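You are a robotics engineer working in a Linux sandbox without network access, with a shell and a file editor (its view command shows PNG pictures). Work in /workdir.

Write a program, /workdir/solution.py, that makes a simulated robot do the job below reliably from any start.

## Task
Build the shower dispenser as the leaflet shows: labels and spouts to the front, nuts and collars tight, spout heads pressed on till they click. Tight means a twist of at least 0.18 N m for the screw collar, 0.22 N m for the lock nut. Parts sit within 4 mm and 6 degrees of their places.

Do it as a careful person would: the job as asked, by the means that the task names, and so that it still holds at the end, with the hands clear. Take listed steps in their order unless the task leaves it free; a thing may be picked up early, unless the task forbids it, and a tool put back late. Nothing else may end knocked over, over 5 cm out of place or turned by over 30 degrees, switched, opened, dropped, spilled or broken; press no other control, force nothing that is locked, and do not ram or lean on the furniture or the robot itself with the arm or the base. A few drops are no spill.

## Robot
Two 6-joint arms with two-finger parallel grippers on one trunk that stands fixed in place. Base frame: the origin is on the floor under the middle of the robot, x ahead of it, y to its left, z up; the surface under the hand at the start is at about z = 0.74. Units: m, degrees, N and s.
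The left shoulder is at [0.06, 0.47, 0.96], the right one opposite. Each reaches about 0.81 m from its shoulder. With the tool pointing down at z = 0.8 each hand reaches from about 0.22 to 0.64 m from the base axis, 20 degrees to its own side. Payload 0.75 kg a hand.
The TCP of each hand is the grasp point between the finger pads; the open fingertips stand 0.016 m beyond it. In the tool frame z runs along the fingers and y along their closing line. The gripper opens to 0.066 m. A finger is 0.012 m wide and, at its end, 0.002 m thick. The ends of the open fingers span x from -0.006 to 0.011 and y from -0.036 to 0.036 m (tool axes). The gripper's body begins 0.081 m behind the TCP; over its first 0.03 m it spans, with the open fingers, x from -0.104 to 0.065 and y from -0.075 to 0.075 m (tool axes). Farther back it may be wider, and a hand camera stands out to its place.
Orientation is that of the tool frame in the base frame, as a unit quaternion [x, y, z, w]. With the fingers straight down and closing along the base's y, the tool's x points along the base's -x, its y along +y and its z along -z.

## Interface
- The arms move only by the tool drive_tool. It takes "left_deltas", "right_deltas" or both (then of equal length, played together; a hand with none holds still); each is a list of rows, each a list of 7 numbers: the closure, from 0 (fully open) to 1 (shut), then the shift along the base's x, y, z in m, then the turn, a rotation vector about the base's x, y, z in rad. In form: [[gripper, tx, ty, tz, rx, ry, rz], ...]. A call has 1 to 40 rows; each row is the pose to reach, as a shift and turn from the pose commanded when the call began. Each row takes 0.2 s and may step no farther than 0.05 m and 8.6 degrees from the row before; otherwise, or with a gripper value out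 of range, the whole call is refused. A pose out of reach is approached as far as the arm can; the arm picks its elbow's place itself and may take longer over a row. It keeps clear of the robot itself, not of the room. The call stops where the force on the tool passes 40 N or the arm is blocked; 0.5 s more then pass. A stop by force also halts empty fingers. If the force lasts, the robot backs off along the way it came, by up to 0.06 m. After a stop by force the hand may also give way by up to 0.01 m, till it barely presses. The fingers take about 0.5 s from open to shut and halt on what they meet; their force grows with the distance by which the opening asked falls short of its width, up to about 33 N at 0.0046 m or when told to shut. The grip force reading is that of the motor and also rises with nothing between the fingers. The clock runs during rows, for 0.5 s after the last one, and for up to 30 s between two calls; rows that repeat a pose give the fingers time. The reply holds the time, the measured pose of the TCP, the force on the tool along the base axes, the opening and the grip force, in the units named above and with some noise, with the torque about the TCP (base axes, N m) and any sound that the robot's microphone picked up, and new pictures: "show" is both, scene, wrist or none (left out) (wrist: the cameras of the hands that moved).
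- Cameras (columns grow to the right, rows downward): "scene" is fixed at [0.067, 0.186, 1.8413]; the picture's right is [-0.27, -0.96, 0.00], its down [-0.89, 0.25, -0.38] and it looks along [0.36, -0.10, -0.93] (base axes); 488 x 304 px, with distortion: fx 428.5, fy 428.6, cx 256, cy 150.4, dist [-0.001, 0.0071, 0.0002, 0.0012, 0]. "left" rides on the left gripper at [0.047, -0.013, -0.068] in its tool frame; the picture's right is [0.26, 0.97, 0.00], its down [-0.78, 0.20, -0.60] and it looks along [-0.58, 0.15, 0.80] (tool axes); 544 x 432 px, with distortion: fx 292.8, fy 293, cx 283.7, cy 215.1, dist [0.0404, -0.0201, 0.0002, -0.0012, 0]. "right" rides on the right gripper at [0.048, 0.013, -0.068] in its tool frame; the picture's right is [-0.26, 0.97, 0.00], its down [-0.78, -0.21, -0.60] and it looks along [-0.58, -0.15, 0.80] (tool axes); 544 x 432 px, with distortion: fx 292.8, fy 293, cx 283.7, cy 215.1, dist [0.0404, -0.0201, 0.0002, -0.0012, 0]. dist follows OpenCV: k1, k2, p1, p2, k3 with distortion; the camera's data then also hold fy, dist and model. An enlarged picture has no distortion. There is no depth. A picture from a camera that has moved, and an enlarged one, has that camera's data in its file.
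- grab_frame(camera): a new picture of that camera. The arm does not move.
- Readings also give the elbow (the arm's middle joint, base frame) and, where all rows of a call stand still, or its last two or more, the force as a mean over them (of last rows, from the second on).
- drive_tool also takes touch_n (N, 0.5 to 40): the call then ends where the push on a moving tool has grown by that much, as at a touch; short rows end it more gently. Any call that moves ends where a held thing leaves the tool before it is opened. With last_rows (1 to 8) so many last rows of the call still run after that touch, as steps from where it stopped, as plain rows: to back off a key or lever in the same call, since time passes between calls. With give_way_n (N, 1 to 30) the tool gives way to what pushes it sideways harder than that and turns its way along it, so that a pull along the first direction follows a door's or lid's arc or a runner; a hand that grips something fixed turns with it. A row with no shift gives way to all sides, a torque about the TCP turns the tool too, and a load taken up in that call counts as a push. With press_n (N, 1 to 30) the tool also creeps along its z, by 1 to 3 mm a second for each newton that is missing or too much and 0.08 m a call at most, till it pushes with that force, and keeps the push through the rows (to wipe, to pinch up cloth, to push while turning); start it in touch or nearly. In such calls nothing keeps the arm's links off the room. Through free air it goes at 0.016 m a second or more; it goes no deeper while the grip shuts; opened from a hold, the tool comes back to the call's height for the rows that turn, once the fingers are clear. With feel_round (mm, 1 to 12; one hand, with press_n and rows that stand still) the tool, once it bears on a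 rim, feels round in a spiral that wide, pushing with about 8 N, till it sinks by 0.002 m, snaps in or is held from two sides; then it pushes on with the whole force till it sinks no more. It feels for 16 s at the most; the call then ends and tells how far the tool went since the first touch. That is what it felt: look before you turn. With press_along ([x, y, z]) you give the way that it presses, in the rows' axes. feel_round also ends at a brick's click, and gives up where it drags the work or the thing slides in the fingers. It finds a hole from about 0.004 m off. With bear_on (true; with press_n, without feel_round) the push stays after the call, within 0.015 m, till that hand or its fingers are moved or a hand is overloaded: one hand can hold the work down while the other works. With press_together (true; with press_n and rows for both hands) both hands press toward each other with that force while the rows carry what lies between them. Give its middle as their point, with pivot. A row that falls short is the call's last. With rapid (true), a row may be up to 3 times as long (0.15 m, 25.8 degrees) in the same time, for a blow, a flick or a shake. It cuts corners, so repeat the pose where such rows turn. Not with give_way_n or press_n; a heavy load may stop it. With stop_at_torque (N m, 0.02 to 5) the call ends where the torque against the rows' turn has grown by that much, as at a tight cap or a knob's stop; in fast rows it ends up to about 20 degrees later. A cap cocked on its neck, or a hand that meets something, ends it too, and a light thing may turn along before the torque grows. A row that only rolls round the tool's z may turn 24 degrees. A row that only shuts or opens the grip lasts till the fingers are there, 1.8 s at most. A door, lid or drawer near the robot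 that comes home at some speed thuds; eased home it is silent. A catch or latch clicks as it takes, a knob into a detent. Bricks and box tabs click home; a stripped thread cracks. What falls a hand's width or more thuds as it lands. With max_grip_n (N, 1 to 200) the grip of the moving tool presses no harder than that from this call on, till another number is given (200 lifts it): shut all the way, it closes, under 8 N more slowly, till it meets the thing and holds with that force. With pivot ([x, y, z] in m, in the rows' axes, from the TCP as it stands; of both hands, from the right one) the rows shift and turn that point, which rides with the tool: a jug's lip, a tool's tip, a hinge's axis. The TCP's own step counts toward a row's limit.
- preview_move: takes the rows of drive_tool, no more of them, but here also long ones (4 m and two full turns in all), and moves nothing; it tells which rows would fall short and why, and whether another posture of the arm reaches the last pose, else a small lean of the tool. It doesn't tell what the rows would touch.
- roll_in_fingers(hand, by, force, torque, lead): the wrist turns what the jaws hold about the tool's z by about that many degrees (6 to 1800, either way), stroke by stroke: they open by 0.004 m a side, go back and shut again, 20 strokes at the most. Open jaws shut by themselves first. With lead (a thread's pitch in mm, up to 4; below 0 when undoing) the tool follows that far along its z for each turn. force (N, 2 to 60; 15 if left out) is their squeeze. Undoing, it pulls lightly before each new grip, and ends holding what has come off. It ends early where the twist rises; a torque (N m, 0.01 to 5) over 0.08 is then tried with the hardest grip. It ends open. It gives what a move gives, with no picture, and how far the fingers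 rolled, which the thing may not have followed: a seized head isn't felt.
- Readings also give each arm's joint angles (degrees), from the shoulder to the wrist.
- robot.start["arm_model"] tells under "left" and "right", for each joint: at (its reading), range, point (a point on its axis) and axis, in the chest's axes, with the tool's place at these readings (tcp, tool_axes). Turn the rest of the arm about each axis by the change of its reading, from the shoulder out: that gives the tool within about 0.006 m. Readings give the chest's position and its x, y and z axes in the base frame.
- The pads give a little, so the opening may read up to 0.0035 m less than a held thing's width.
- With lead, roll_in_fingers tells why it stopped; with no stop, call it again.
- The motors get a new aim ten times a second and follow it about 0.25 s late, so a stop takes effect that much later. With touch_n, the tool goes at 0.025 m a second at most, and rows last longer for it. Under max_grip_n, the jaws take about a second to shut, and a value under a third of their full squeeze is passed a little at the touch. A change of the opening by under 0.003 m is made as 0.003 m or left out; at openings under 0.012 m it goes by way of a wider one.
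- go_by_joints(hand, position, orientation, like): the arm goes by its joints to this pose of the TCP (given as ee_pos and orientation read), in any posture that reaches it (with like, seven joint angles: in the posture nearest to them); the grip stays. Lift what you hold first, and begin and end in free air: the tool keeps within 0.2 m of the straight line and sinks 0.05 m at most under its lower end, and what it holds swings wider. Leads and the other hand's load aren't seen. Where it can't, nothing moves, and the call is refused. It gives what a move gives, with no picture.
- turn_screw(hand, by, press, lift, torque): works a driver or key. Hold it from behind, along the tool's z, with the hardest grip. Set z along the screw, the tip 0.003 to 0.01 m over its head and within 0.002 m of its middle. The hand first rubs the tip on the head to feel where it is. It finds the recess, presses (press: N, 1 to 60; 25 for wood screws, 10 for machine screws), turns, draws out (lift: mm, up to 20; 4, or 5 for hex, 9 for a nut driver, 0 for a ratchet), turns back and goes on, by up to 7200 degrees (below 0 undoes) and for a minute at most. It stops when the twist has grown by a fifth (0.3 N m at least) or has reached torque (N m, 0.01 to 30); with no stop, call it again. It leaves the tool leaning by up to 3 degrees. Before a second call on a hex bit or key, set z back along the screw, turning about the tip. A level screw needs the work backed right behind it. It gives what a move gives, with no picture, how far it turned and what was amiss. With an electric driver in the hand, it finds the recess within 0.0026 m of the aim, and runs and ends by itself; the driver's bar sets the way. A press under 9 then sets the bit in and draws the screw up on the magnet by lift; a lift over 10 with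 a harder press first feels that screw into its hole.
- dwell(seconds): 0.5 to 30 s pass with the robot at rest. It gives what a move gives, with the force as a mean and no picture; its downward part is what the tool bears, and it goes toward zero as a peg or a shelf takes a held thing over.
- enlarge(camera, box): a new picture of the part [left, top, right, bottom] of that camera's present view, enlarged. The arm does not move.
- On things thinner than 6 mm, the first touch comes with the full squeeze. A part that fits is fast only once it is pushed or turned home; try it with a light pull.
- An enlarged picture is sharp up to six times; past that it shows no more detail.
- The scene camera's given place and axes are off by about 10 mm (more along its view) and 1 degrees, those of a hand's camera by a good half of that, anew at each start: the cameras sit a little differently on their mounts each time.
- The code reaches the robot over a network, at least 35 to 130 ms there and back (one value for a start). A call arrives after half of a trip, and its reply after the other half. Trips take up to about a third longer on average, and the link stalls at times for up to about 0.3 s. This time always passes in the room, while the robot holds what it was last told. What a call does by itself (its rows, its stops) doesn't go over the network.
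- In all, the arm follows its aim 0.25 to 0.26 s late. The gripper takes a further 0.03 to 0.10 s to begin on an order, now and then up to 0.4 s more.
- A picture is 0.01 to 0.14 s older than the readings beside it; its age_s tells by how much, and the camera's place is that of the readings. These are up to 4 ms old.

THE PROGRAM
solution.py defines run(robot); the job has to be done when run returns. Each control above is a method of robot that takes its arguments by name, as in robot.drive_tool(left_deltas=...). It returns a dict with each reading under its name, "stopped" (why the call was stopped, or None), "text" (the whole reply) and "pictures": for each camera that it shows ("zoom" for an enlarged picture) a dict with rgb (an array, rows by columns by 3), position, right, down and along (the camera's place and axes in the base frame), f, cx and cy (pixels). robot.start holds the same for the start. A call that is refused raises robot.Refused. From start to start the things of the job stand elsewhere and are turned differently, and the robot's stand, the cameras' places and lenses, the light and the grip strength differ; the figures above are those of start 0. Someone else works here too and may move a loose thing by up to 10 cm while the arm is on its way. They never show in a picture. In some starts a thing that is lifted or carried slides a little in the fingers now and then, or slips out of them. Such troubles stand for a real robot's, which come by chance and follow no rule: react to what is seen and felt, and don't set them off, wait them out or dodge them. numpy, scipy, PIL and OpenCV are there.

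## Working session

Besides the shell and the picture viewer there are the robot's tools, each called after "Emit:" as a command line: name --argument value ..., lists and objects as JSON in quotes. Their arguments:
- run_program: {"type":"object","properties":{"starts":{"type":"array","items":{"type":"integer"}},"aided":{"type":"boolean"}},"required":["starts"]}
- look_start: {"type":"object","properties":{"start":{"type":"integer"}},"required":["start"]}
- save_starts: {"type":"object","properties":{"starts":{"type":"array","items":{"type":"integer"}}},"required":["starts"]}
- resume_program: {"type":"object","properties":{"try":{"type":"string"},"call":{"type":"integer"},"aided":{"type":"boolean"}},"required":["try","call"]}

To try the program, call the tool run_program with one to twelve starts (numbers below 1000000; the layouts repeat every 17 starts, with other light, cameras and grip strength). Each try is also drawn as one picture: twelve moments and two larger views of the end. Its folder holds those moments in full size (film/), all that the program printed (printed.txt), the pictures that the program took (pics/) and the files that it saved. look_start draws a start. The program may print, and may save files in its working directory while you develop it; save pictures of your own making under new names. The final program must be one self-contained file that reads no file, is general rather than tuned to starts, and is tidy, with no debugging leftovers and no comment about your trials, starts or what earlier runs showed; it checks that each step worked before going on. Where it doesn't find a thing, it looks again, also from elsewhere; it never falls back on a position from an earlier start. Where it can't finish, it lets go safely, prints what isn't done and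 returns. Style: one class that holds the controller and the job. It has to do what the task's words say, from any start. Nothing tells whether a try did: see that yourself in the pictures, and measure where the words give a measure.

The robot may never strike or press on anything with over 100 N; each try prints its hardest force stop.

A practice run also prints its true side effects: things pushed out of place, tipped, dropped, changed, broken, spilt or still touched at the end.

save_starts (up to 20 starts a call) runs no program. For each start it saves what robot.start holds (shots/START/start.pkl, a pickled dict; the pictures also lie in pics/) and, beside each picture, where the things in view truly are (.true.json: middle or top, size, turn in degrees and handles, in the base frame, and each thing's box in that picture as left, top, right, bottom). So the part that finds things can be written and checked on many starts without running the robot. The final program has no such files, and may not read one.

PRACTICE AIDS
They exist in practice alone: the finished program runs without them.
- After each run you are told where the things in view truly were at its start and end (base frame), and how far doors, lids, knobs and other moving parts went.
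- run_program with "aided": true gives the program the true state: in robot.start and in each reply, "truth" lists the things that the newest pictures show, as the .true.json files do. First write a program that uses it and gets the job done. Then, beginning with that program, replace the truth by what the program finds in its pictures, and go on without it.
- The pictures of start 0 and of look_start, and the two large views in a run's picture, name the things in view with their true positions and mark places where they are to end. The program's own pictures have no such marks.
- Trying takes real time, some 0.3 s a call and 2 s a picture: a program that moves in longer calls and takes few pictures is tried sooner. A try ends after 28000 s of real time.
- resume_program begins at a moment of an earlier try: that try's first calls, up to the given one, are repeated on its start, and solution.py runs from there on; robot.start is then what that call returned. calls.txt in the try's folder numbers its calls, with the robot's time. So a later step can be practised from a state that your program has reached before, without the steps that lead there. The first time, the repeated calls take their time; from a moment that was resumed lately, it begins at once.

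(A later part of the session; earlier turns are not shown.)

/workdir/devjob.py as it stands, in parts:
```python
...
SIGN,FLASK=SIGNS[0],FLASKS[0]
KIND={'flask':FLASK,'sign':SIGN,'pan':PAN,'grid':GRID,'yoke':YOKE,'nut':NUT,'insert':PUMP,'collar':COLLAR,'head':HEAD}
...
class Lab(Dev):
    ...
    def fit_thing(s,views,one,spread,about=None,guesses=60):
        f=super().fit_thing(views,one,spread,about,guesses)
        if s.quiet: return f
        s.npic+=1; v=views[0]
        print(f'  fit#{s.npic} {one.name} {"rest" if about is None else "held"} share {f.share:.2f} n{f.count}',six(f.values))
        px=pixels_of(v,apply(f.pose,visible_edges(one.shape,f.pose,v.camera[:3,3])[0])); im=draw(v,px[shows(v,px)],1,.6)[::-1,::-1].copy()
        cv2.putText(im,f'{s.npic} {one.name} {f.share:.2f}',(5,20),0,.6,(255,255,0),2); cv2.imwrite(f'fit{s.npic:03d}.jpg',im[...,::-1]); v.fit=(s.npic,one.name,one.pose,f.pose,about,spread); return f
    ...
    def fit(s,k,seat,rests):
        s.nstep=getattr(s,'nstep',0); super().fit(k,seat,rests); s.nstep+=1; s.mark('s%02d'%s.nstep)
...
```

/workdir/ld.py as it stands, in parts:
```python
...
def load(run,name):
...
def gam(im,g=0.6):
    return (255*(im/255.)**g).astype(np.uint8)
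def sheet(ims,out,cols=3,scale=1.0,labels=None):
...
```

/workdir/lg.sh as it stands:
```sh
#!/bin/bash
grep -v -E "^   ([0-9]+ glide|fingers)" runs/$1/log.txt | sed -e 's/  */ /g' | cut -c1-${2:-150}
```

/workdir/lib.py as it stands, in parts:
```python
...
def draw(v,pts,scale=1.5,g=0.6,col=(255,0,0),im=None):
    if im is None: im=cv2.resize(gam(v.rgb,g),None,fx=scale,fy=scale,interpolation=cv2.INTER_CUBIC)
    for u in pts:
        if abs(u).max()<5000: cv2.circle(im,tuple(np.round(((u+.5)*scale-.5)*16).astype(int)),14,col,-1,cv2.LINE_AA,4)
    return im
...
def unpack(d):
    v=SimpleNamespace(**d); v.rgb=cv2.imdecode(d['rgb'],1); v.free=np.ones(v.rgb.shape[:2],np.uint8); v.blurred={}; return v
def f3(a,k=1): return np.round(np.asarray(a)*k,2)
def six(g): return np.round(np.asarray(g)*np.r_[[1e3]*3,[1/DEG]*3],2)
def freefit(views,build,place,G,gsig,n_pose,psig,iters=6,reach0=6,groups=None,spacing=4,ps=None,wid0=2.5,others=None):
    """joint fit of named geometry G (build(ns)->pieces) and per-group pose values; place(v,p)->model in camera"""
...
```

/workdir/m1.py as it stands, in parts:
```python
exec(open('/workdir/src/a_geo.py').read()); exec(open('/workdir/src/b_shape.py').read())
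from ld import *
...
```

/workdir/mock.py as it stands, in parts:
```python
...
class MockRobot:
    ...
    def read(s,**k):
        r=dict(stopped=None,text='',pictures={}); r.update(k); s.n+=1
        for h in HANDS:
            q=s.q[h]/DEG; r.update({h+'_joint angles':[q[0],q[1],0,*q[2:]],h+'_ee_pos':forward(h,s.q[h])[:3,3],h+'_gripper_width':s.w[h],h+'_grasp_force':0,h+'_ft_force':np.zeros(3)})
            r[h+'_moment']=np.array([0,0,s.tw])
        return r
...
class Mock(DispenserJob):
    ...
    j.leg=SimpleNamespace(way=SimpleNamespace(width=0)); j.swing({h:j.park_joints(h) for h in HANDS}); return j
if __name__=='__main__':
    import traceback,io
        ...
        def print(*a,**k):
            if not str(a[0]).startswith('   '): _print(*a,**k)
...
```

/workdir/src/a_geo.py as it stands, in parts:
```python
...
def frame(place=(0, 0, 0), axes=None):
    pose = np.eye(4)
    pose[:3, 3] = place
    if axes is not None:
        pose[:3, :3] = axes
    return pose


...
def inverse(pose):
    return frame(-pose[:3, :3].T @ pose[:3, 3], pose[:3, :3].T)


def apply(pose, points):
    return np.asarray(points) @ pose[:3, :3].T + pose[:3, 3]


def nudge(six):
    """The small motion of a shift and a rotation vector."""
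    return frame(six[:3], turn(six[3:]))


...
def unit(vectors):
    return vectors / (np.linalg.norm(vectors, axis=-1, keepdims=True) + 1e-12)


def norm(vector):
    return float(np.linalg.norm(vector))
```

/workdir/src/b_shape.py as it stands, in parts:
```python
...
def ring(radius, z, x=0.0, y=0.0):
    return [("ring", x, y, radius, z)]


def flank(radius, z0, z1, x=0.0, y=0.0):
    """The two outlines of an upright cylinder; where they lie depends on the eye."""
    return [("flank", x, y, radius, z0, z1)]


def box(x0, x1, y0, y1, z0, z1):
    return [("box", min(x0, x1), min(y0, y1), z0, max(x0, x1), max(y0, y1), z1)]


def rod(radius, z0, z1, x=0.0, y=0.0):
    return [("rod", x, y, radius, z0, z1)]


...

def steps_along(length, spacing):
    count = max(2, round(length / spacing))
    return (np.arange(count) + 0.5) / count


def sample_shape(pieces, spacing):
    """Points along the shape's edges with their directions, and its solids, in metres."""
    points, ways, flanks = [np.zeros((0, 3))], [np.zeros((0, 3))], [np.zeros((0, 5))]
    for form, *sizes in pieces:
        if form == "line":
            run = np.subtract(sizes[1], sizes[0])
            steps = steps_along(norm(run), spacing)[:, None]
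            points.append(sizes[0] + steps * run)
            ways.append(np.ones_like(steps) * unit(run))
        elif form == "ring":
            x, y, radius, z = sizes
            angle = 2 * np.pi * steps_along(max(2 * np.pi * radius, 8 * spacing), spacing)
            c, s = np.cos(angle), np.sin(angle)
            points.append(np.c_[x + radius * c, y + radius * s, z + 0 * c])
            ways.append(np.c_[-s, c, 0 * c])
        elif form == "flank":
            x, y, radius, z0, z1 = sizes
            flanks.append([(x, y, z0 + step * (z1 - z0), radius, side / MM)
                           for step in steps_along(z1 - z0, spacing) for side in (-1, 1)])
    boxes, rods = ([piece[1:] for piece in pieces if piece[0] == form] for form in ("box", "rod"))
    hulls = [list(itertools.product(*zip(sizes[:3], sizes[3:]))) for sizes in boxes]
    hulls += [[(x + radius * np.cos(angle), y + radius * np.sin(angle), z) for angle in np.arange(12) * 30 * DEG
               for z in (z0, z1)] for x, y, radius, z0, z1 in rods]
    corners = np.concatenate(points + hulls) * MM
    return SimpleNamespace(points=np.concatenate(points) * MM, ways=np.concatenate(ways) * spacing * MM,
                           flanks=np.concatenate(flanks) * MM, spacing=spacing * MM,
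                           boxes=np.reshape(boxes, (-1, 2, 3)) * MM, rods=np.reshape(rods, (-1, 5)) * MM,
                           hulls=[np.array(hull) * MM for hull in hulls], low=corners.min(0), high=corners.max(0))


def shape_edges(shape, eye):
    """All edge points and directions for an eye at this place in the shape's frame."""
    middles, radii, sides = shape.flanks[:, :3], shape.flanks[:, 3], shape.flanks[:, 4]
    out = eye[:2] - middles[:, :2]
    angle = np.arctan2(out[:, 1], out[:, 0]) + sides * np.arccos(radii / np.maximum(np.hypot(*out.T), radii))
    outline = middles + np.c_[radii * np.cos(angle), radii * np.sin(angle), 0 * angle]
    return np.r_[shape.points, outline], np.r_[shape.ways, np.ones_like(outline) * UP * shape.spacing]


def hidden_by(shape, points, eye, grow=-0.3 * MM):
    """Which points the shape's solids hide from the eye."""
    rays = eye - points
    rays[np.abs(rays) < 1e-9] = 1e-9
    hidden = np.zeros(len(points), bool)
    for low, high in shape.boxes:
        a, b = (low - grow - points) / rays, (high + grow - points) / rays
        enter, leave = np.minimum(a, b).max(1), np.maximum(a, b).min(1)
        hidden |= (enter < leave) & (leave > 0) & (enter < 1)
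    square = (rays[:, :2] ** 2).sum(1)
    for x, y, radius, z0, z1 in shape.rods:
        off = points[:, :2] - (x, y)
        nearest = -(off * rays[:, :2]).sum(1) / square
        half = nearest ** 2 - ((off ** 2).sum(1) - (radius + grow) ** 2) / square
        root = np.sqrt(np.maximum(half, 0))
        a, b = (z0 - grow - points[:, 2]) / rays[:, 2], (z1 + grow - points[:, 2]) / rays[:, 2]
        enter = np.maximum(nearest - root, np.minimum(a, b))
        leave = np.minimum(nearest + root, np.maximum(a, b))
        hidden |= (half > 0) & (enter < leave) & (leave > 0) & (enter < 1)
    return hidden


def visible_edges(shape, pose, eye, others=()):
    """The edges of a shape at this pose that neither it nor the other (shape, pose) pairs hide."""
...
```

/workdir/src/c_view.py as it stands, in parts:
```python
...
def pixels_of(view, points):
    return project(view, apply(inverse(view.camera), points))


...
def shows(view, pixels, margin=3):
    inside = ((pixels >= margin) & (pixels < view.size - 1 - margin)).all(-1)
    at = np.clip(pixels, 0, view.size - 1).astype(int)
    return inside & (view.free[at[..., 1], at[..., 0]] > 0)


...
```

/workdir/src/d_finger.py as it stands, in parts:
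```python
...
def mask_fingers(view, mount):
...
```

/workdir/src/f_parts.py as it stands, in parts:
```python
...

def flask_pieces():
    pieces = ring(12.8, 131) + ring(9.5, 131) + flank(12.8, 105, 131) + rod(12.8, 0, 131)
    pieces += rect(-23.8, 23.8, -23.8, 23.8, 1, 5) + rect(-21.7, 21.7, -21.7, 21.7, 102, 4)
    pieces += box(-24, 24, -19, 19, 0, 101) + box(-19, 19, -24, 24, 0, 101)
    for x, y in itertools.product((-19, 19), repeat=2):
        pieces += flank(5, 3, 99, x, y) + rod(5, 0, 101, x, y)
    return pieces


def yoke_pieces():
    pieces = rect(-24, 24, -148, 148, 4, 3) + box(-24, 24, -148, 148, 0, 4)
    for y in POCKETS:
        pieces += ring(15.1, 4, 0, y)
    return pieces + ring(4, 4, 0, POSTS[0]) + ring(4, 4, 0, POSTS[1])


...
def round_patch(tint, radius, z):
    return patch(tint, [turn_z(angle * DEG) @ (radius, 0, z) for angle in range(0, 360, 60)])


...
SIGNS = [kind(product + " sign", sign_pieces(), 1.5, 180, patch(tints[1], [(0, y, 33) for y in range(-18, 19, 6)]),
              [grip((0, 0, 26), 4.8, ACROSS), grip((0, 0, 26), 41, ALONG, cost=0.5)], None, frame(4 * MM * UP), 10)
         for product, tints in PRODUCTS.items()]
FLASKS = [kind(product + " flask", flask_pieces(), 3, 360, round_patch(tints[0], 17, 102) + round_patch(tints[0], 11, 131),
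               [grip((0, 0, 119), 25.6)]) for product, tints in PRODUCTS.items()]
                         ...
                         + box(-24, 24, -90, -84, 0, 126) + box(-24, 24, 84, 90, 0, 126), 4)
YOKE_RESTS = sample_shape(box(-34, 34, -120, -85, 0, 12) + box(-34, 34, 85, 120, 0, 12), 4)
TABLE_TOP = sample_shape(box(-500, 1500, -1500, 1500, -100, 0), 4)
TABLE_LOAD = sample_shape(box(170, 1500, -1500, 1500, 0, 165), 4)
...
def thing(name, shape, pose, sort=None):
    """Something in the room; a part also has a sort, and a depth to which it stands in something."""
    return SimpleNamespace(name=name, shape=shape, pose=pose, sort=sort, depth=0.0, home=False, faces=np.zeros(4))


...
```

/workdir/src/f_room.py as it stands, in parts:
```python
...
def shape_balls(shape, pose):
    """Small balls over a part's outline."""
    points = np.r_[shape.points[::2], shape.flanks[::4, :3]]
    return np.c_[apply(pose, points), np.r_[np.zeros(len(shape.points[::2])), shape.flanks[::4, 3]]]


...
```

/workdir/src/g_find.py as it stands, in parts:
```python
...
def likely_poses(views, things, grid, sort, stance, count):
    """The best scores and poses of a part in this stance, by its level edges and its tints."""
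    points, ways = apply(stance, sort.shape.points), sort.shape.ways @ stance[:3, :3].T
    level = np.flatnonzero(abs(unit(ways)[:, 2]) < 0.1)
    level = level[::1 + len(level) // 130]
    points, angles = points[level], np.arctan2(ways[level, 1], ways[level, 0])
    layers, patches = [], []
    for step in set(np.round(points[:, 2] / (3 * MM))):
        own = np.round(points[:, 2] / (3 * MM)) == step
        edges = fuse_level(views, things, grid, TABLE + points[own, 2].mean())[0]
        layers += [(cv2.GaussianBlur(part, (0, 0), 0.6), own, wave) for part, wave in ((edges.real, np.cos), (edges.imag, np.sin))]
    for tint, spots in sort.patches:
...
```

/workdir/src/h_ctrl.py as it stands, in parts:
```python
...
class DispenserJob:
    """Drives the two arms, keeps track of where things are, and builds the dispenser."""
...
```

```bash
cd /workdir && grep -h MARK runs/030_start24/log.txt; ls runs/030_start24 | head -30; tail -5 runs/030_start24/calls.txt; cat runs/030_start24/printed.txt | tail; ./lg.sh 030_start24 | sed -n 1,140p
```

```text
== MARK s00 119 276
== MARK s01 142 320
== MARK s02 166 361
== MARK s03 195 400
== MARK s04 231 453
== MARK s05 262 496
== MARK s06 362 673
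== MARK s07 389 751
== MARK s08 416 807
== MARK s09 441 856
== MARK s10 566 1308
== MARK s11 656 1613
== MARK s12 689 1677
== MARK s13 720 1719
== MARK s14 753 1759
calls.txt
film
film.png
fit001.jpg
fit002.jpg
fit003.jpg
fit004.jpg
fit005.jpg
fit006.jpg
fit007.jpg
fit008.jpg
fit009.jpg
fit010.jpg
fit011.jpg
fit012.jpg
fit013.jpg
fit014.jpg
fit015.jpg
fit016.jpg
fit017.jpg
fit018.jpg
fit019.jpg
fit020.jpg
fit021.jpg
fit022.jpg
fit023.jpg
fit024.jpg
fit025.jpg
fit026.jpg
fit027.jpg
837 1694.3 s drive_tool
838 1700.9 s drive_tool
839 1701.0 s grab_frame
840 1703.0 s drive_tool
841 1703.0 s grab_frame
 cand leaflet ['0.52/0.75', '0.50/0.75', '0.43/0.70'] [647.37 -9.64 746.06] 3 30
 cand shampoo flask ['0.23/0.50', '0.00/0.17', '0.00/0.25'] [625.87 487.39 739.12] 87 0
 cand conditioner flask ['0.26/0.53', '0.00/0.16', '0.00/0.21'] [556.1 179.42 739.37] 161 0
 cand body wash flask ['0.20/0.43', '0.00/0.16', '0.00/0.17'] [616.75 290.3 740.27] 154 0
 cand pump insert ['0.19/0.50', '0.16/0.53', '0.15/0.48'] [ 587.8 -307.67 747.33] -7 0
 cand pump insert ['0.16/0.53', '0.15/0.48', '0.00/0.17'] [ 573.57 -365.56 747.64] -8 0
 cand pump insert ['0.15/0.48', '0.00/0.17', '0.00/0.15'] [ 562.14 -425.42 745.88] -8 0
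 cand locking yoke ['0.68/0.82', '0.37/0.64', '0.28/0.56'] [293.81 -20.19 751.7 ] -14 0
 cand drip pan ['0.39/0.51', '0.20/0.42', '0.00/0.35'] [352.05 274.31 739.84] 1 0
 cand drip grid ['0.32/0.56', '0.21/0.50', '0.00/0.34'] [283.49 330.69 740.96] 1 0
 cand shampoo sign ['0.32/0.49', '0.00/0.24', '0.00/0.32'] [463.8 253.65 743.9 ] 12 0
 cand conditioner sign ['0.25/0.42', '0.00/0.22', '0.00/0.33'] [433.96 389.5 744.61] 11 0
 cand body wash sign ['0.29/0.45', '0.10/0.38', '0.00/0.22'] [448.82 321.72 744.69] 13 0
 cand spout head ['0.41/0.70', '0.39/0.62', '0.36/0.63'] [ 488.08 -381.95 737.99] 6 0
 cand spout head ['0.39/0.62', '0.36/0.63', '0.00/0.21'] [ 443.53 -200.45 739.81] 164 0
 cand spout head ['0.36/0.63', '0.00/0.21', '0.00/0.27'] [ 363.74 -260.04 740.23] -106 0
 cand lock nut ['0.46/0.61', '0.45/0.60', '0.00/0.27'] [ 273.84 -228.57 739.18] -8 0
 cand lock nut ['0.45/0.60', '0.00/0.27', '0.00/0.27'] [ 308.35 -281.39 739.29] -8 0
 cand screw collar ['0.26/0.54', '0.26/0.48', '0.25/0.48'] [ 485.94 -442.93 738.04] -7 0
 cand screw collar ['0.26/0.48', '0.25/0.48', '0.00/0.15'] [ 543.08 -180.14 739.5 ] 6 0
 cand screw collar ['0.25/0.48', '0.00/0.15', '0.00/0.17'] [ 464.06 -310.21 739.49] 6 0
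 label shampoo flask [ 0. 0. -3.38 -4.71] False
 label shampoo flask [ 0. 0. -3.57 -5.17] False
 label conditioner flask [ 0. 0. -3.98 -5.86] False
 label conditioner flask [ 0. -3.98 -6.51 -0.07] False
 label body wash flask [ 0.13 -4.51 -3.55 0. ] False
 label body wash flask [ 0.38 -5.06 -3.55 0. ] True
== MARK s00 119 276
CARRY drip pan l g2 lean-12 az270>90 c0.9 span 0.014 call 119 to [-80.1 0. 6. ]
 fit#1 drip pan rest share 0.72 n191 [ 0.57 0.53 -0.79 -0.04 -0.01 0.84]
 fit#2 drip pan rest share 0.92 n121 [-0.05 -0.2 -0.48 0.01 -0.01 -0.07]
 fit#3 drip pan rest share 0.84 n114 [-0.05 -0.14 0.17 0. -0. -0.02]
 fit#4 drip pan held share 0.83 n54 [ 0.07 0.11 -0.31 -0.18 -0.23 0.65]
 fit#5 drip pan held share 0.72 n54 [ 0.08 0.07 -0.37 -0.02 -0.26 0.11]
 fit#6 drip pan rest share 0.91 n113 [ 0.11 -0. -1.51 0. -0. -0.08]
 RESULT drip pan [ -0.11 0. -1.51 0. 0. 179.92]
== MARK s01 142 320
CARRY drip grid l g4 lean-12 az270>90 c1.4 span 0.014 call 142 to [-80.1 0. 10. ]
 fit#7 drip grid rest share 0.89 n241 [-0.14 -0.35 -0.5 -0.02 -0.02 -0. ]
 fit#8 drip grid rest share 0.81 n176 [ 0.13 1.11 -0.61 -0.01 -0.01 -0.19]
 fit#9 drip grid rest share 0.77 n175 [ 0.02 0.22 -0.16 -0.03 -0.05 -0.05]
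 fit#10 drip grid held share 0.74 n89 [ 0.48 -0.06 0.21 -0.58 -0.5 -0.08]
 fit#11 drip grid held share 0.72 n90 [-0.18 -0.09 0.43 -0.18 -1.04 0.56]
 fit#12 drip grid rest share 0.83 n165 [-1.24 1.14 0.1 -0.01 -0.01 0.29]
 RESULT drip grid [ 1.24 -1.14 0.1 0. 0. -179.71]
== MARK s02 166 361
CARRY body wash sign l g5 lean-40 az90>90 c3.8 span 0.014 call 166 to [-42. -72. 22.]
 fit#13 body wash sign rest share 0.54 n110 [ 0.33 -0.84 -0.22 0.02 0.02 0.01]
 fit#14 body wash sign rest share 0.42 n110 [-0.3 -0.64 -0.09 0.01 -0. -1.08]
 fit#15 body wash sign held share 0.73 n47 [-0.54 -0.01 0.44 0.02 0.56 0.15]
 fit#16 body wash sign held share 0.49 n48 [-0.45 0.24 0.61 0.41 -0.09 0.24]
 fit#17 body wash sign rest share 0.74 n96 [-0.62 -1.12 -0.84 0.01 -0.02 -0.21]
 RESULT body wash sign [-0.62 -1.12 -0.84 0. 0. -0.21]
== MARK s03 195 400
CARRY conditioner sign l g5 lean20 az270>270 c2.0 span 0.014 call 195 to [-42. 0. 22.]
 fit#18 conditioner sign rest share 0.71 n110 [-0.03 0.78 -0.21 0.02 -0. 0.8 ]
 fit#19 conditioner sign rest share 0.75 n109 [-0.27 0.18 -0.23 0.01 0.04 0.18]
 fit#20 conditioner sign held share 0.85 n74 [-0.96 -0.23 0.2 -0.4 -0.39 0.2 ]
 fit#21 conditioner sign held share 0.82 n74 [ 0.14 0.02 -0.01 0.34 -0.15 0.16]
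 fit#22 conditioner sign rest share 0.83 n101 [-0.17 -0.58 -0.14 0.01 0.02 0.17]
 RESULT conditioner sign [-0.17 -0.58 -0.14 0. 0. 0.17]
== MARK s04 231 453
CARRY shampoo sign l g5 lean10 az270>270 c1.3 span 0.014 call 231 to [-42. 72. 22.]
 fit#23 shampoo sign rest share 0.72 n107 [-2.26 -0.89 -0.15 0.01 0.01 0.96]
 fit#24 shampoo sign rest share 0.56 n106 [-0.06 0.16 -0.08 0.02 -0.01 0.37]
 fit#25 shampoo sign held share 0.75 n81 [-0.44 -0.16 0.03 -0.65 -1.32 0.07]
 fit#26 shampoo sign held share 0.75 n78 [-0.19 -0.05 -0.62 0.46 1.22 0.13]
 fit#27 shampoo sign rest share 0.85 n101 [-0.41 -0.43 -0.38 0.01 0.01 0.15]
 RESULT shampoo sign [-0.41 -0.43 -0.38 0. 0. 0.15]
== MARK s05 262 496
CARRY body wash flask l g26 lean10 az120>120 c8.7 span 0.0416 call 262 to [-163. 199.03 0. ]
 fit#28 body wash flask rest share 0.49 n189 [ 2.18 0.54 -0.48 0.17 0.03 1.5 ]
 fit#29 body wash flask rest share 0.49 n191 [-0.38 -0.26 -0.27 0.2 0.11 0.1 ]
 fit#30 body wash flask held share 0.56 n155 [ 1.2 -0.12 -1.17 -0.2 -0.68 0.06]
 fit#31 body wash flask held share 0.67 n155 [-0.51 0. 0.84 0.02 0.32 0.1 ]
 fit#32 body wash flask rest share 0.53 n191 [-0.32 -0.62 2.33 -0.17 -0.21 -0.07]
 RESULT body wash flask [-0.32 -0.62 2.33 0. 0. -0.07]
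CARRY body wash flask r g26 lean40 az15>15 c3.0 span 0.033600000000000005 call 284 to [ 0. -72. 6.]
 fit#33 body wash flask rest share 0.46 n108 [-4.29 0.64 -0.59 -0. 0.01 1.99]
 fit#34 body wash flask rest share 0.40 n110 [ 0.11 -0.16 -0.78 -0.04 -0.02 1.98]
 fit#35 body wash flask held share 0.37 n81 [-0.41 -0.21 0.44 0.78 -0.12 0.03]
 fit#36 body wash flask held share 0.40 n81 [ 0.11 0.03 0.11 0.46 0.47 -0.41]
 fit#37 body wash flask rest share 0.49 n113 [-0.25 0.76 -0.93 -0. 0. -0.25]
 RESULT body wash flask [-0.25 0.76 -0.93 0. 0. -0.25]
== MARK s06 362 673
CARRY conditioner flask l g26 lean-40 az180>180 c3.1 span 0.033600000000000005 call 362 to [0. 0. 6.]
 fit#38 conditioner flask rest share 0.40 n161 [ 2.04 0.14 -0.27 0.06 -0.07 -0.05]
 fit#39 conditioner flask rest share 0.46 n181 [-0.74 -0.35 -0.2 0.05 0.09 0.08]
 fit#40 conditioner flask held share 0.55 n70 [-0.02 -0.18 0.1 -0.49 1.05 -0.1 ]
 fit#41 conditioner flask held share 0.61 n69 [ 0.9 -0.1 -2.11 -0.33 -1.65 0.2 ]
 fit#42 conditioner flask rest share 0.55 n133 [ 0.33 0.81 0.1 0.06 -0.09 -0.28]
 RESULT conditioner flask [ 0.33 0.81 0.1 0. 0. -0.28]
 label conditioner flask [ 0.58 -3.98 -6.51 -0.07] True
== MARK s07 389 751
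CARRY shampoo flask l g26 lean-12 az90>90 c1.8 span 0.033600000000000005 call 389 to [ 0. 72. 6.]
 fit#43 shampoo flask rest share 0.63 n191 [-0.39 0.34 -0.07 0.09 0.1 1.02]
 fit#44 shampoo flask rest share 0.62 n184 [ 0.26 -0.04 -0.19 0.2 0.13 -0.39]
 fit#45 shampoo flask held share 0.68 n141 [ 0.93 -0.38 0.07 0.12 -0.26 0.26]
 fit#46 shampoo flask held share 0.64 n140 [ 0.32 -0.24 -0.54 -0.41 -0.26 0.73]
 fit#47 shampoo flask rest share 0.51 n114 [-0.79 -0.56 1.37 0. 0.01 0.71]
 RESULT shampoo flask [-0.79 -0.56 1.37 0. 0. 0.71]
 label shampoo flask [ 0.58 0. -3.57 -5.17] True
== MARK s08 416 807
CARRY locking yoke l g48 lean30 az270>270 c2.1 span 0.056 call 416 to [ 0. 0. 112.3]
 fit#48 locking yoke rest share 0.96 n188 [-0.56 0.9 -0.4 0.01 0.01 0.02]
 fit#49 locking yoke rest share 0.81 n176 [ 0.05 -0.21 -1. -0.08 0.04 -0.07]
 fit#50 locking yoke rest share 0.70 n178 [-0.22 0.36 0.4 0.02 0.02 -0.08]
 fit#51 locking yoke held share 0.73 n161 [-0.02 -0.02 -0.31 0.25 -0.04 0. ]
 fit#52 locking yoke held share 0.63 n161 [-0. 0.04 0.1 0.01 -0.03 0.09]
 fit#53 locking yoke rest share 0.87 n136 [-0.3 -0.56 -0.08 -0.07 0.01 0.03]
 RESULT locking yoke [-0.3 -0.56 -0.08 0. 0. 0.03]
== MARK s09 441 856
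CARRY lock nut r g27 lean0 az60>150 c8.1 span 0.0434 call 441 to [-209.97 12.06 0. ]
 fit#54 lock nut rest share 0.67 n81 [-0.27 0.37 -0.17 -0. 0.02 0. ]
 fit#55 lock nut rest share 0.73 n81 [-0.1 -0.1 -0.65 -0.02 0.02 0. ]
 fit#56 lock nut held share 0.79 n49 [ 0.06 0.01 0.71 0.11 0.63 -0. ]
 fit#57 lock nut held share 0.77 n49 [ 0.1 -0.03 -0.07 0.26 -0.17 -0. ]
 fit#58 lock nut rest share 0.77 n81 [ 0.79 1.68 -1.77 -0.01 0.02 0. ]
 RESULT lock nut [-1.68 0.79 -1.77 0. 0. 90. ]
CARRY lock nut l g27 lean0 az75>315 c2.7 span 150 call 462 to [ 0. 132. 116.3]
 fit#59 lock nut rest share 0.80 n81 [ 1.12 -0.66 -0.48 -0.02 0.01 0. ]
 fit#60 lock nut rest share 0.82 n81 [ 0.21 0.42 -0.36 -0.02 0. 0. ]
 fit#61 lock nut held share 0.74 n51 [ 0.04 0.08 -0.58 0.21 0.39 -0.01]
 fit#62 lock nut held share 0.79 n50 [ 0.05 0.01 -0.01 0.3 0.55 -0. ]
 run 150 0.16 0.025 None
 run 149 0.17 0.0246 None
 run 149 0.14 0.0246 None
 run 150 0.14 0.0246 None
 run 150 0.14 0.0246 None
 run 150 0.1 0.025 None
 run 149 0.16 0.0261 None
 run 150 0.12 0.0257 None
 run 150 0.17 0.0246 None
 run 149 0.16 0.0257 None
 run 149 0.18 0.0261 None
 run 149 0.17 0.0246 None
 run 149 0.16 0.0246 None
 run 149 0.18 0.0246 None
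 run 33 -0.24 0.0246 stopped in row 6 (left hand): the torque grew by the amount asked; the commanded pose is now the measured one
 tight [ 0. 0.17 0.23 0.29 0.26 0.25 0.2 0.18 0.08 0.03 -0.06 -0. 0.25 0.33 0.49]
```

```bash
cd /workdir && cp -r src src_030 && python - <<'E'
import re
p='src/b_shape.py'; s=open(p).read()
s=s.replace('''    """The two outlines of an upright cylinder; where they lie depends on the eye."""
    return [("flank", x, y, radius, z0, z1)]
''','''    """The two outlines of an upright cylinder; where they lie depends on the eye."""
    return [("flank", (x, y, z0), (x, y, z1), radius)]
''')
s=s.replace('''def steps_along(''','''def rounded(x, y, height, radius):
    """A block with rounded edges; x and y are its half sizes."""
    outer, pieces = np.array([[-x, -y, 0], [x, y, height]], float), []
    inner = outer + [[radius], [-radius]]
    for axis in np.eye(3, dtype=bool):
        pieces += box(*np.where(axis, outer, inner).T.ravel())
        for corner in itertools.product(*inner.T):
            if corner @ axis == inner[0] @ axis:
                pieces.append(("flank", corner, np.where(axis, inner[1], corner), radius))
    return pieces + [rod(radius, *inner[:, 2], *corner)[0] for corner in itertools.product(*inner.T[:2])]


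def steps_along(''')
s=s.replace('''    points, ways, flanks = [np.zeros((0, 3))], [np.zeros((0, 3))], [np.zeros((0, 5))]
    for form, *sizes in pieces:
        if form == "line":
            run = np.subtract(sizes[1], sizes[0])
            steps = steps_along(norm(run), spacing)[:, None]
            points.append(sizes[0] + steps * run)
            ways.append(np.ones_like(steps) * unit(run))
''','''    points, ways, radii = [np.zeros((0, 3))], [np.zeros((0, 3))], [np.zeros(0)]
    for form, *sizes in pieces:
        if form in ("line", "flank"):
            run = np.subtract(sizes[1], sizes[0])
            steps = steps_along(norm(run), spacing)[:, None]
            for radius in (sizes[2], -sizes[2]) if form == "flank" else (0,):
                points.append(sizes[0] + steps * run)
                ways.append(np.ones_like(steps) * unit(run))
                radii.append(np.full(len(steps), radius))
''')
s=s.replace('''            ways.append(np.c_[-s, c, 0 * c])
        elif form == "flank":
            x, y, radius, z0, z1 = sizes
            flanks.append([(x, y, z0 + step * (z1 - z0), radius, side / MM)
                           for step in steps_along(z1 - z0, spacing) for side in (-1, 1)])
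''','''            ways.append(np.c_[-s, c, 0 * c])
            radii.append(0 * c)
''')
s=s.replace('''flanks=np.concatenate(flanks) * MM, spacing=spacing * MM,''','''radii=np.concatenate(radii) * MM,''')
a=s.index('def shape_edges'); b=s.index('def hidden_by')
s=s[:a]+'''def shape_edges(shape, eye):
    """All edge points and directions for an eye at this place in the shape's frame."""
    radii, aside = shape.radii[:, None], np.cross(unit(shape.ways), eye - shape.points)
    cosine = abs(radii) / np.maximum(np.linalg.norm(aside, axis=1, keepdims=True), abs(radii) + 1e-9)
    toward = np.cross(unit(aside), unit(shape.ways))
    return shape.points + abs(radii) * cosine * toward + radii * np.sqrt(1 - cosine ** 2) * unit(aside), shape.ways


'''+s[b:]
open(p,'w').write(s)
p='src/f_room.py'; s=open(p).read()
s=s.replace('''    points = np.r_[shape.points[::2], shape.flanks[::4, :3]]
    return np.c_[apply(pose, points), np.r_[np.zeros(len(shape.points[::2])), shape.flanks[::4, 3]]]
''','''    return np.c_[apply(pose, shape.points), shape.radii][shape.radii >= 0][::2]
''')
open(p,'w').write(s)
p='src/g_find.py'; s=open(p).read()
s=s.replace('''    points, ways = apply(stance, sort.shape.points), sort.shape.ways @ stance[:3, :3].T
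''','''    points, ways = visible_edges(sort.shape, stance, UP)
    points, ways = apply(stance, points), ways @ stance[:3, :3].T
''')
open(p,'w').write(s)
E
grep -n "flanks\|\.spacing" src/*.py lib.py devjob.py mock.py
cat > t31.py <<'E'
exec(open('/workdir/devjob.py').read())
V=[]
for run in ('030_start18','030_start24','030_start33'):
    D=pickle.load(open(f'runs/{run}/x.pkl','rb'))
    for d in D['views']:
        if 'fit' in d and 'flask' in d['fit'][1]:
            v=unpack(d); mask_fingers(v,D['mounts'][v.hand]); v.run=run; V.append(v)
print([(v.run[-2:],v.fit[0]) for v in V])
L=[]
for v in V[:12]:
    P=v.fit[3]; px=pixels_of(v,apply(P,FLASK.shape.points)); px=px[shows(v,px)]
    c=np.clip(px.mean(0),(120,110),(544-120,432-110)).astype(int); k=2
    L.append(cv2.resize(gam(v.rgb,.6)[c[1]-110:c[1]+110,c[0]-120:c[0]+120],None,fx=k,fy=k,interpolation=cv2.INTER_CUBIC)[::-1,::-1].copy())
sheet(L,'v/a.png',4,.8)
E
python t31.py
```

```text
[('18', 33), ('18', 34), ('18', 35), ('18', 36), ('18', 37), ('24', 28), ('24', 29), ('24', 30), ('24', 31), ('24', 32), ('24', 33), ('24', 34), ('24', 35), ('24', 36), ('24', 37), ('24', 38), ('24', 39), ('24', 40), ('24', 41), ('24', 42), ('24', 43), ('24', 44), ('24', 45), ('24', 46), ('24', 47)]
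```

View /workdir/v/a.png

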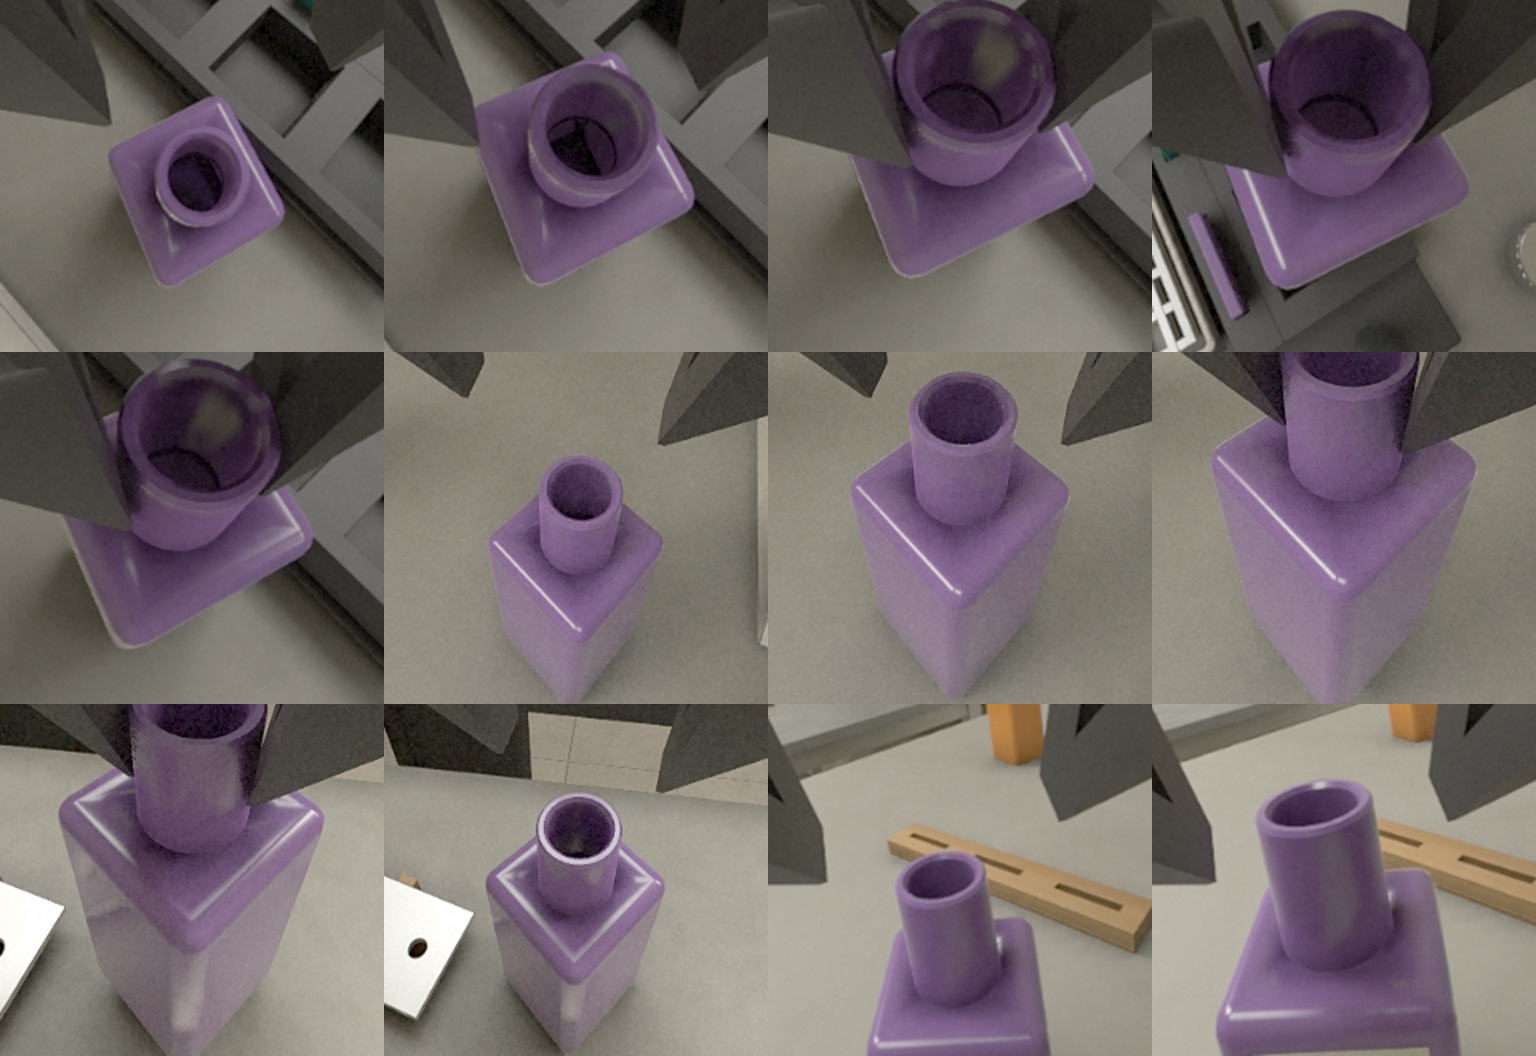

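```bash
cd /workdir && cat >> t31.py <<'E'
def build(g):
    return rounded(g.a,g.a,g.h,g.r)+ring(g.ro,g.top)+ring(g.ri,g.top)+flank(g.rn,106,129)+rod(g.rn,0,g.top-.5)
V=[v for v in V if v.fit[0] not in (37,42,47) or v.run!='030_start24']
G=dict(a=24,h=102,r=4,ro=12.5,ri=9.5,rn=12.8,top=131)
place=lambda v,p:inverse(v.camera)@v.fit[3]@nudge(p)
G,ps,S=freefit(V,build,place,G,{'*':2,'top':.01,'a':.3},6,np.r_[[2*MM]*3,.5*DEG,.5*DEG,3*DEG],iters=8,spacing=3)
for v,p in zip(V,ps): print(v.run[-2:],v.fit[0],six(p))
L=[]
for v,p in list(zip(V,ps))[:12]:
    P=v.fit[3]@nudge(p); px=pixels_of(v,apply(P,visible_edges(S,P,v.camera[:3,3])[0])); px=px[shows(v,px)]
    c=np.clip(px.mean(0),(120,110),(544-120,432-110)).astype(int); k=2
    L.append(draw(v,px,k,.6)[(c[1]-110)*k:(c[1]+110)*k,(c[0]-120)*k:(c[0]+120)*k][::-1,::-1].copy())
sheet(L,'v/a.png',4,.8)
E
python t31.py
```

```text
[('18', 33), ('18', 34), ('18', 35), ('18', 36), ('18', 37), ('24', 28), ('24', 29), ('24', 30), ('24', 31), ('24', 32), ('24', 33), ('24', 34), ('24', 35), ('24', 36), ('24', 37), ('24', 38), ('24', 39), ('24', 40), ('24', 41), ('24', 42), ('24', 43), ('24', 44), ('24', 45), ('24', 46), ('24', 47)]
share 0.5289061101571947
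a=23.72, h=100.36, r=4.54, ro=12.84, ri=9.53, rn=12.96, top=131.00
18 33 [ 0.    0.26  0.43  0.09  0.06 -4.02]
18 34 [-0.24  0.58 -0.3   0.22  0.2  -3.87]
18 35 [ 0.43 -0.52  0.32 -0.16 -0.18  0.09]
18 36 [-0.62  0.01  0.22 -0.01  0.16 -3.58]
18 37 [ 0.15 -0.21 -0.53 -0.17  0.07 -0.51]
24 28 [ 0.35 -0.09  0.55  0.21 -0.1  -0.01]
24 29 [ 0.33 -0.19  0.6   0.11 -0.02 -0.07]
24 30 [ 0.41 -0.47 -0.26 -0.34 -0.22 -0.24]
24 31 [ 0.49 -0.53  0.22 -0.12 -0.13 -0.12]
24 32 [ 0.81 -0.8   0.42 -0.33 -0.34  0.01]
24 33 [ 1.34  0.2  -1.3  -0.01  0.25 -2.08]
24 34 [ 1.29  0.34 -0.69  0.02  0.02 -2.97]
24 35 [ 0.08  0.66 -0.19  0.18  0.19 -1.79]
24 36 [ 0.24  1.05 -0.17  0.25  0.1  -2.79]
24 38 [-0.27  0.65 -0.64  0.26  0.14  0.11]
24 39 [-0.31  1.3   0.21  0.55  0.03 -0.32]
24 40 [-1.64  0.17  0.59  0.07  0.63 -0.27]
24 41 [ 0.09  0.05 -1.13  0.03  0.04  0.34]
24 43 [ 0.54 -0.18 -0.34  0.09 -0.05 -0.04]
24 44 [ 0.47 -0.07  0.04  0.06 -0.08  0.43]
24 45 [ 0.06 -0.24  0.25 -0.06  0.06  0.29]
24 46 [ 0.17 -0.13 -0.03 -0.09 -0.03  0.92]
```

View /workdir/v/a.png

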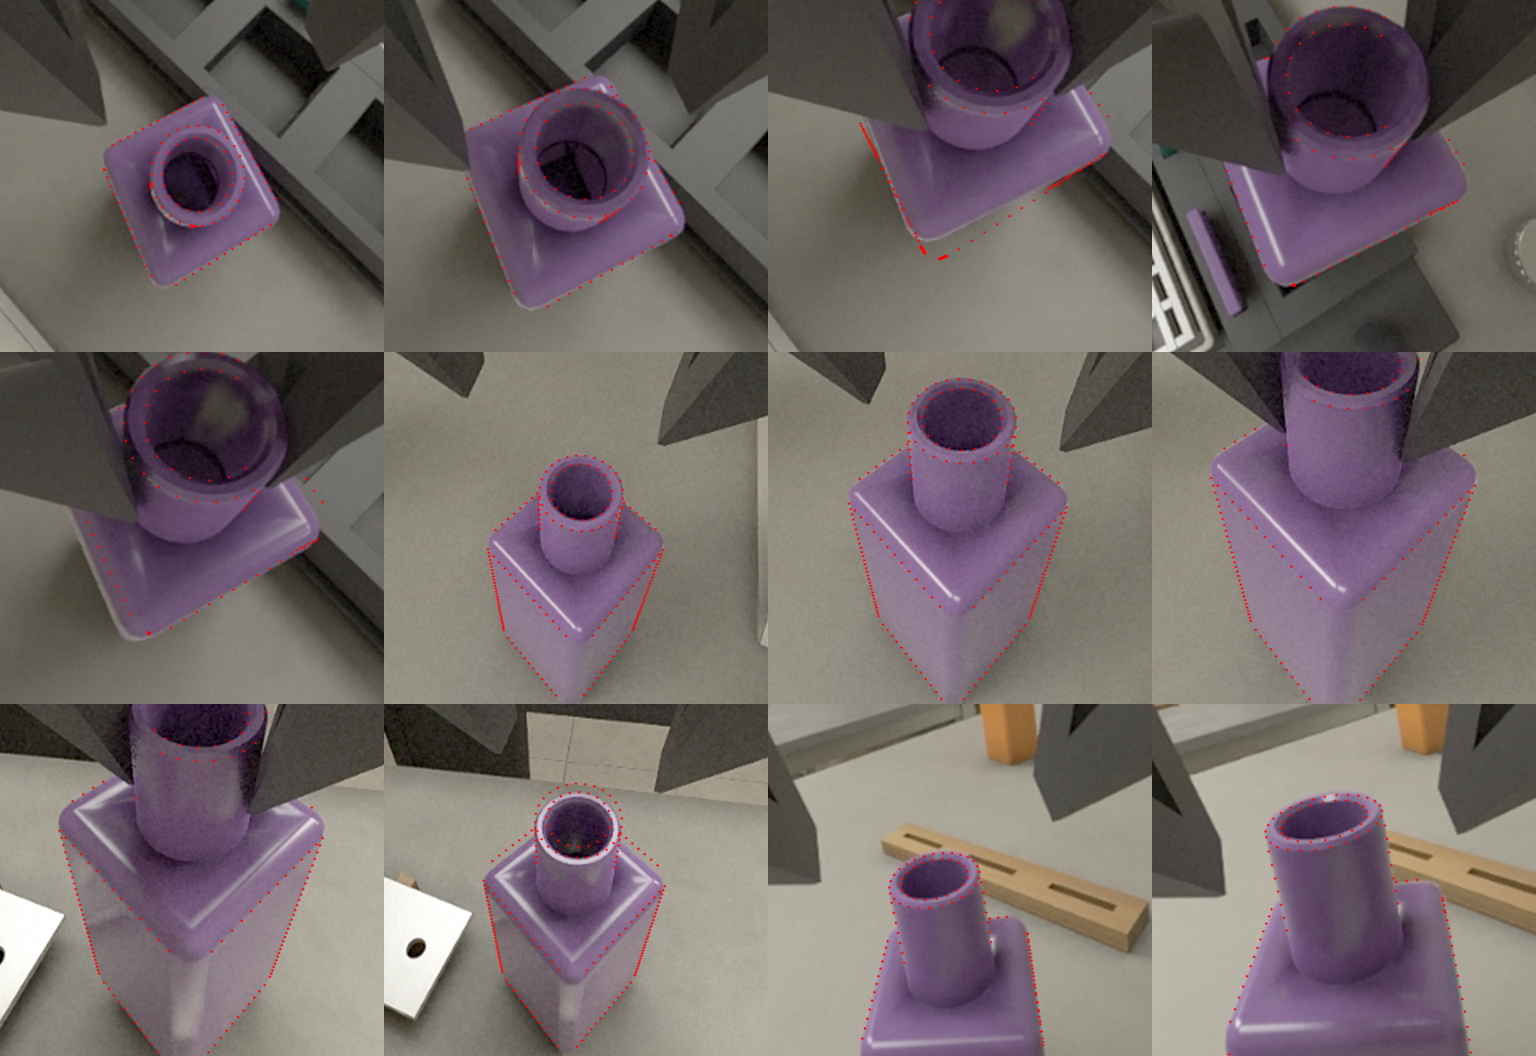

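```bash
cd /workdir && python - <<'E'
p='src/f_parts.py'; s=open(p).read()
a=s.index('def flask_pieces'); b=s.index('def yoke_pieces')
s=s[:a]+'''def flask_pieces():
    return rounded(23.8, 23.8, 100.4, 4.5) + ring(12.8, 131) + ring(9.5, 131) + flank(12.9, 104, 130) + rod(12.8, 0, 131)


'''+s[b:]
s=s.replace('round_patch(tints[0], 17, 102)','round_patch(tints[0], 17, 100)')
s=s.replace('box(-34, 34, 85, 120, 0, 12), 4)','box(-34, 34, 85, 120, 0, 12)\n                          + box(-14, 14, -120, 120, 0, 7), 4)')
open(p,'w').write(s)
E
cat > t32.py <<'E'
exec(open('/workdir/devjob.py').read())
K={k.name:k for k in list(KIND.values())+SIGNS+FLASKS}
def load(runs,word):
    V=[]
    for run in runs:
        D=pickle.load(open(f'runs/{run}/x.pkl','rb'))
        for d in D['views']:
            if 'fit' in d and word in d['fit'][1]:
                v=unpack(d); mask_fingers(v,D['mounts'][v.hand]); v.run=run; V.append(v)
    return V
def show(V,Ps,cols=4,sc=.8,k=2,w=120,h=110):
    L=[]
    for v,P in zip(V,Ps):
        px=pixels_of(v,apply(P,visible_edges(K[v.fit[1]].shape,P,v.camera[:3,3])[0])); px=px[shows(v,px)]
        c=np.clip(px.mean(0),(w,h),(544-w,432-h)).astype(int)
        L.append(cv2.putText(draw(v,px,k,.6)[(c[1]-h)*k:(c[1]+h)*k,(c[0]-w)*k:(c[0]+w)*k][::-1,::-1].copy(),f'{v.run[-2:]} {v.fit[0]}',(5,20),0,.7,(255,255,0),2))
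    sheet(L,'v/a.png',cols,sc)
if __name__=='__main__':
    V=load(('030_start18','030_start24'),'flask'); j=DispenserJob.__new__(DispenserJob); j.things=[]; Ps=[]
    for v in V:
        n,name,P0,P,ab,sp=v.fit; one=thing(name,K[name].shape,P0,K[name])
        sp=[3*MM,3*MM,1*MM,.5*DEG,.5*DEG,3*DEG]
        f=j.fit_thing([v],one,sp); Ps.append(f.pose); print(v.run[-2:],n,round(f.share,2),f.count,six(gap(P,f.pose)),f3(np.sqrt(np.diag(np.linalg.inv(f.information+np.diag(np.array(sp)**-2.))))*np.r_[[1e3]*3,[1/DEG]*3]))
    show(V[:12],Ps)
E
python t32.py
```

```text
18 33 0.63 118 [-0.04  0.25  0.22  0.09  0.05 -4.57] [0.59 0.6  0.6  0.29 0.29 0.64]
18 34 0.65 113 [-0.04  0.17 -0.11  0.05  0.08 -5.01] [0.52 0.48 0.38 0.24 0.25 0.5 ]
18 35 0.49 95 [ 2.65  4.53 -0.19  1.96 -1.11 -0.12] [0.73 0.56 0.38 0.28 0.34 0.44]
18 36 0.43 91 [-2.07 -0.5   0.2  -0.24  0.84 -0.07] [0.78 0.55 0.38 0.28 0.36 0.49]
18 37 0.38 88 [-0.67  0.74 -0.33  0.28  0.38 -2.31] [0.91 0.54 0.38 0.28 0.4  0.54]
24 28 0.59 189 [ 0.21 -0.01  0.27  0.18 -0.08 -0.09] [0.25 0.27 0.58 0.17 0.15 0.6 ]
24 29 0.57 191 [ 0.24 -0.1   0.44  0.11 -0.02 -0.14] [0.21 0.22 0.38 0.14 0.14 0.48]
24 30 0.59 155 [ 0.31 -0.39 -0.56 -0.4  -0.26 -0.19] [0.19 0.19 0.27 0.14 0.13 0.4 ]
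24 31 0.74 154 [ 0.33 -0.37  0.2  -0.07 -0.06 -0.12] [0.18 0.17 0.27 0.13 0.12 0.35]
24 32 0.69 191 [ 0.28 -0.13 -3.35  0.44  0.24 -0.14] [0.24 0.22 0.52 0.15 0.16 0.49]
24 33 0.68 111 [ 1.83  0.3  -1.14  0.03 -0.04 -2.07] [1.12 0.43 0.45 0.24 0.39 0.52]
24 34 0.58 104 [ 1.53  0.22 -0.69 -0.05 -0.02 -4.34] [0.78 0.45 0.24 0.24 0.33 0.47]
24 35 0.53 75 [ 1.12  1.87 -0.57  0.58  0.25 -3.19] [0.7  0.49 0.14 0.28 0.34 0.47]
24 36 0.54 73 [ 1.85  2.59 -0.41  0.93 -0.18 -4.17] [0.73 0.49 0.15 0.28 0.34 0.46]
24 37 0.54 106 [-0.26  0.57  0.21  0.24  0.   -0.3 ] [1.16 0.52 0.45 0.27 0.41 0.74]
24 38 0.52 155 [-0.45  0.54  0.48 -0.06 -0.23 -0.64] [0.35 0.51 0.66 0.26 0.2  0.68]
24 39 0.64 178 [-0.23  0.78  0.75 -0.01 -0.13 -0.24] [0.22 0.42 0.48 0.21 0.13 0.48]
24 40 0.66 74 [-2.07  0.63  0.36  0.28  0.86 -0.33] [0.46 0.78 0.43 0.35 0.23 0.59]
24 41 0.48 73 [ 2.48  0.43 -2.3   0.22 -1.1   2.02] [0.57 0.8  0.54 0.37 0.28 0.75]
24 42 0.63 149 [ 0.15  0.08  0.22  0.07 -0.15  0.57] [0.53 0.5  0.57 0.25 0.27 0.72]
24 43 0.81 192 [ 0.59 -0.11 -0.45  0.12 -0.1  -0.1 ] [0.6  0.18 0.59 0.12 0.31 0.3 ]
24 44 0.73 184 [ 0.42  0.03 -0.14  0.07 -0.08  0.46] [0.46 0.18 0.44 0.12 0.24 0.34]
24 45 0.78 140 [-0.05 -0.14  0.08 -0.06  0.09  0.23] [0.25 0.18 0.35 0.12 0.15 0.45]
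24 46 0.7 140 [ 0.09 -0.03 -0.25 -0.1  -0.02  0.92] [0.24 0.2  0.37 0.13 0.14 0.49]
24 47 0.71 120 [ 1.03 -0.56 -1.13 -0.06 -0.21  0.02] [0.59 0.56 0.61 0.29 0.3  0.53]
```

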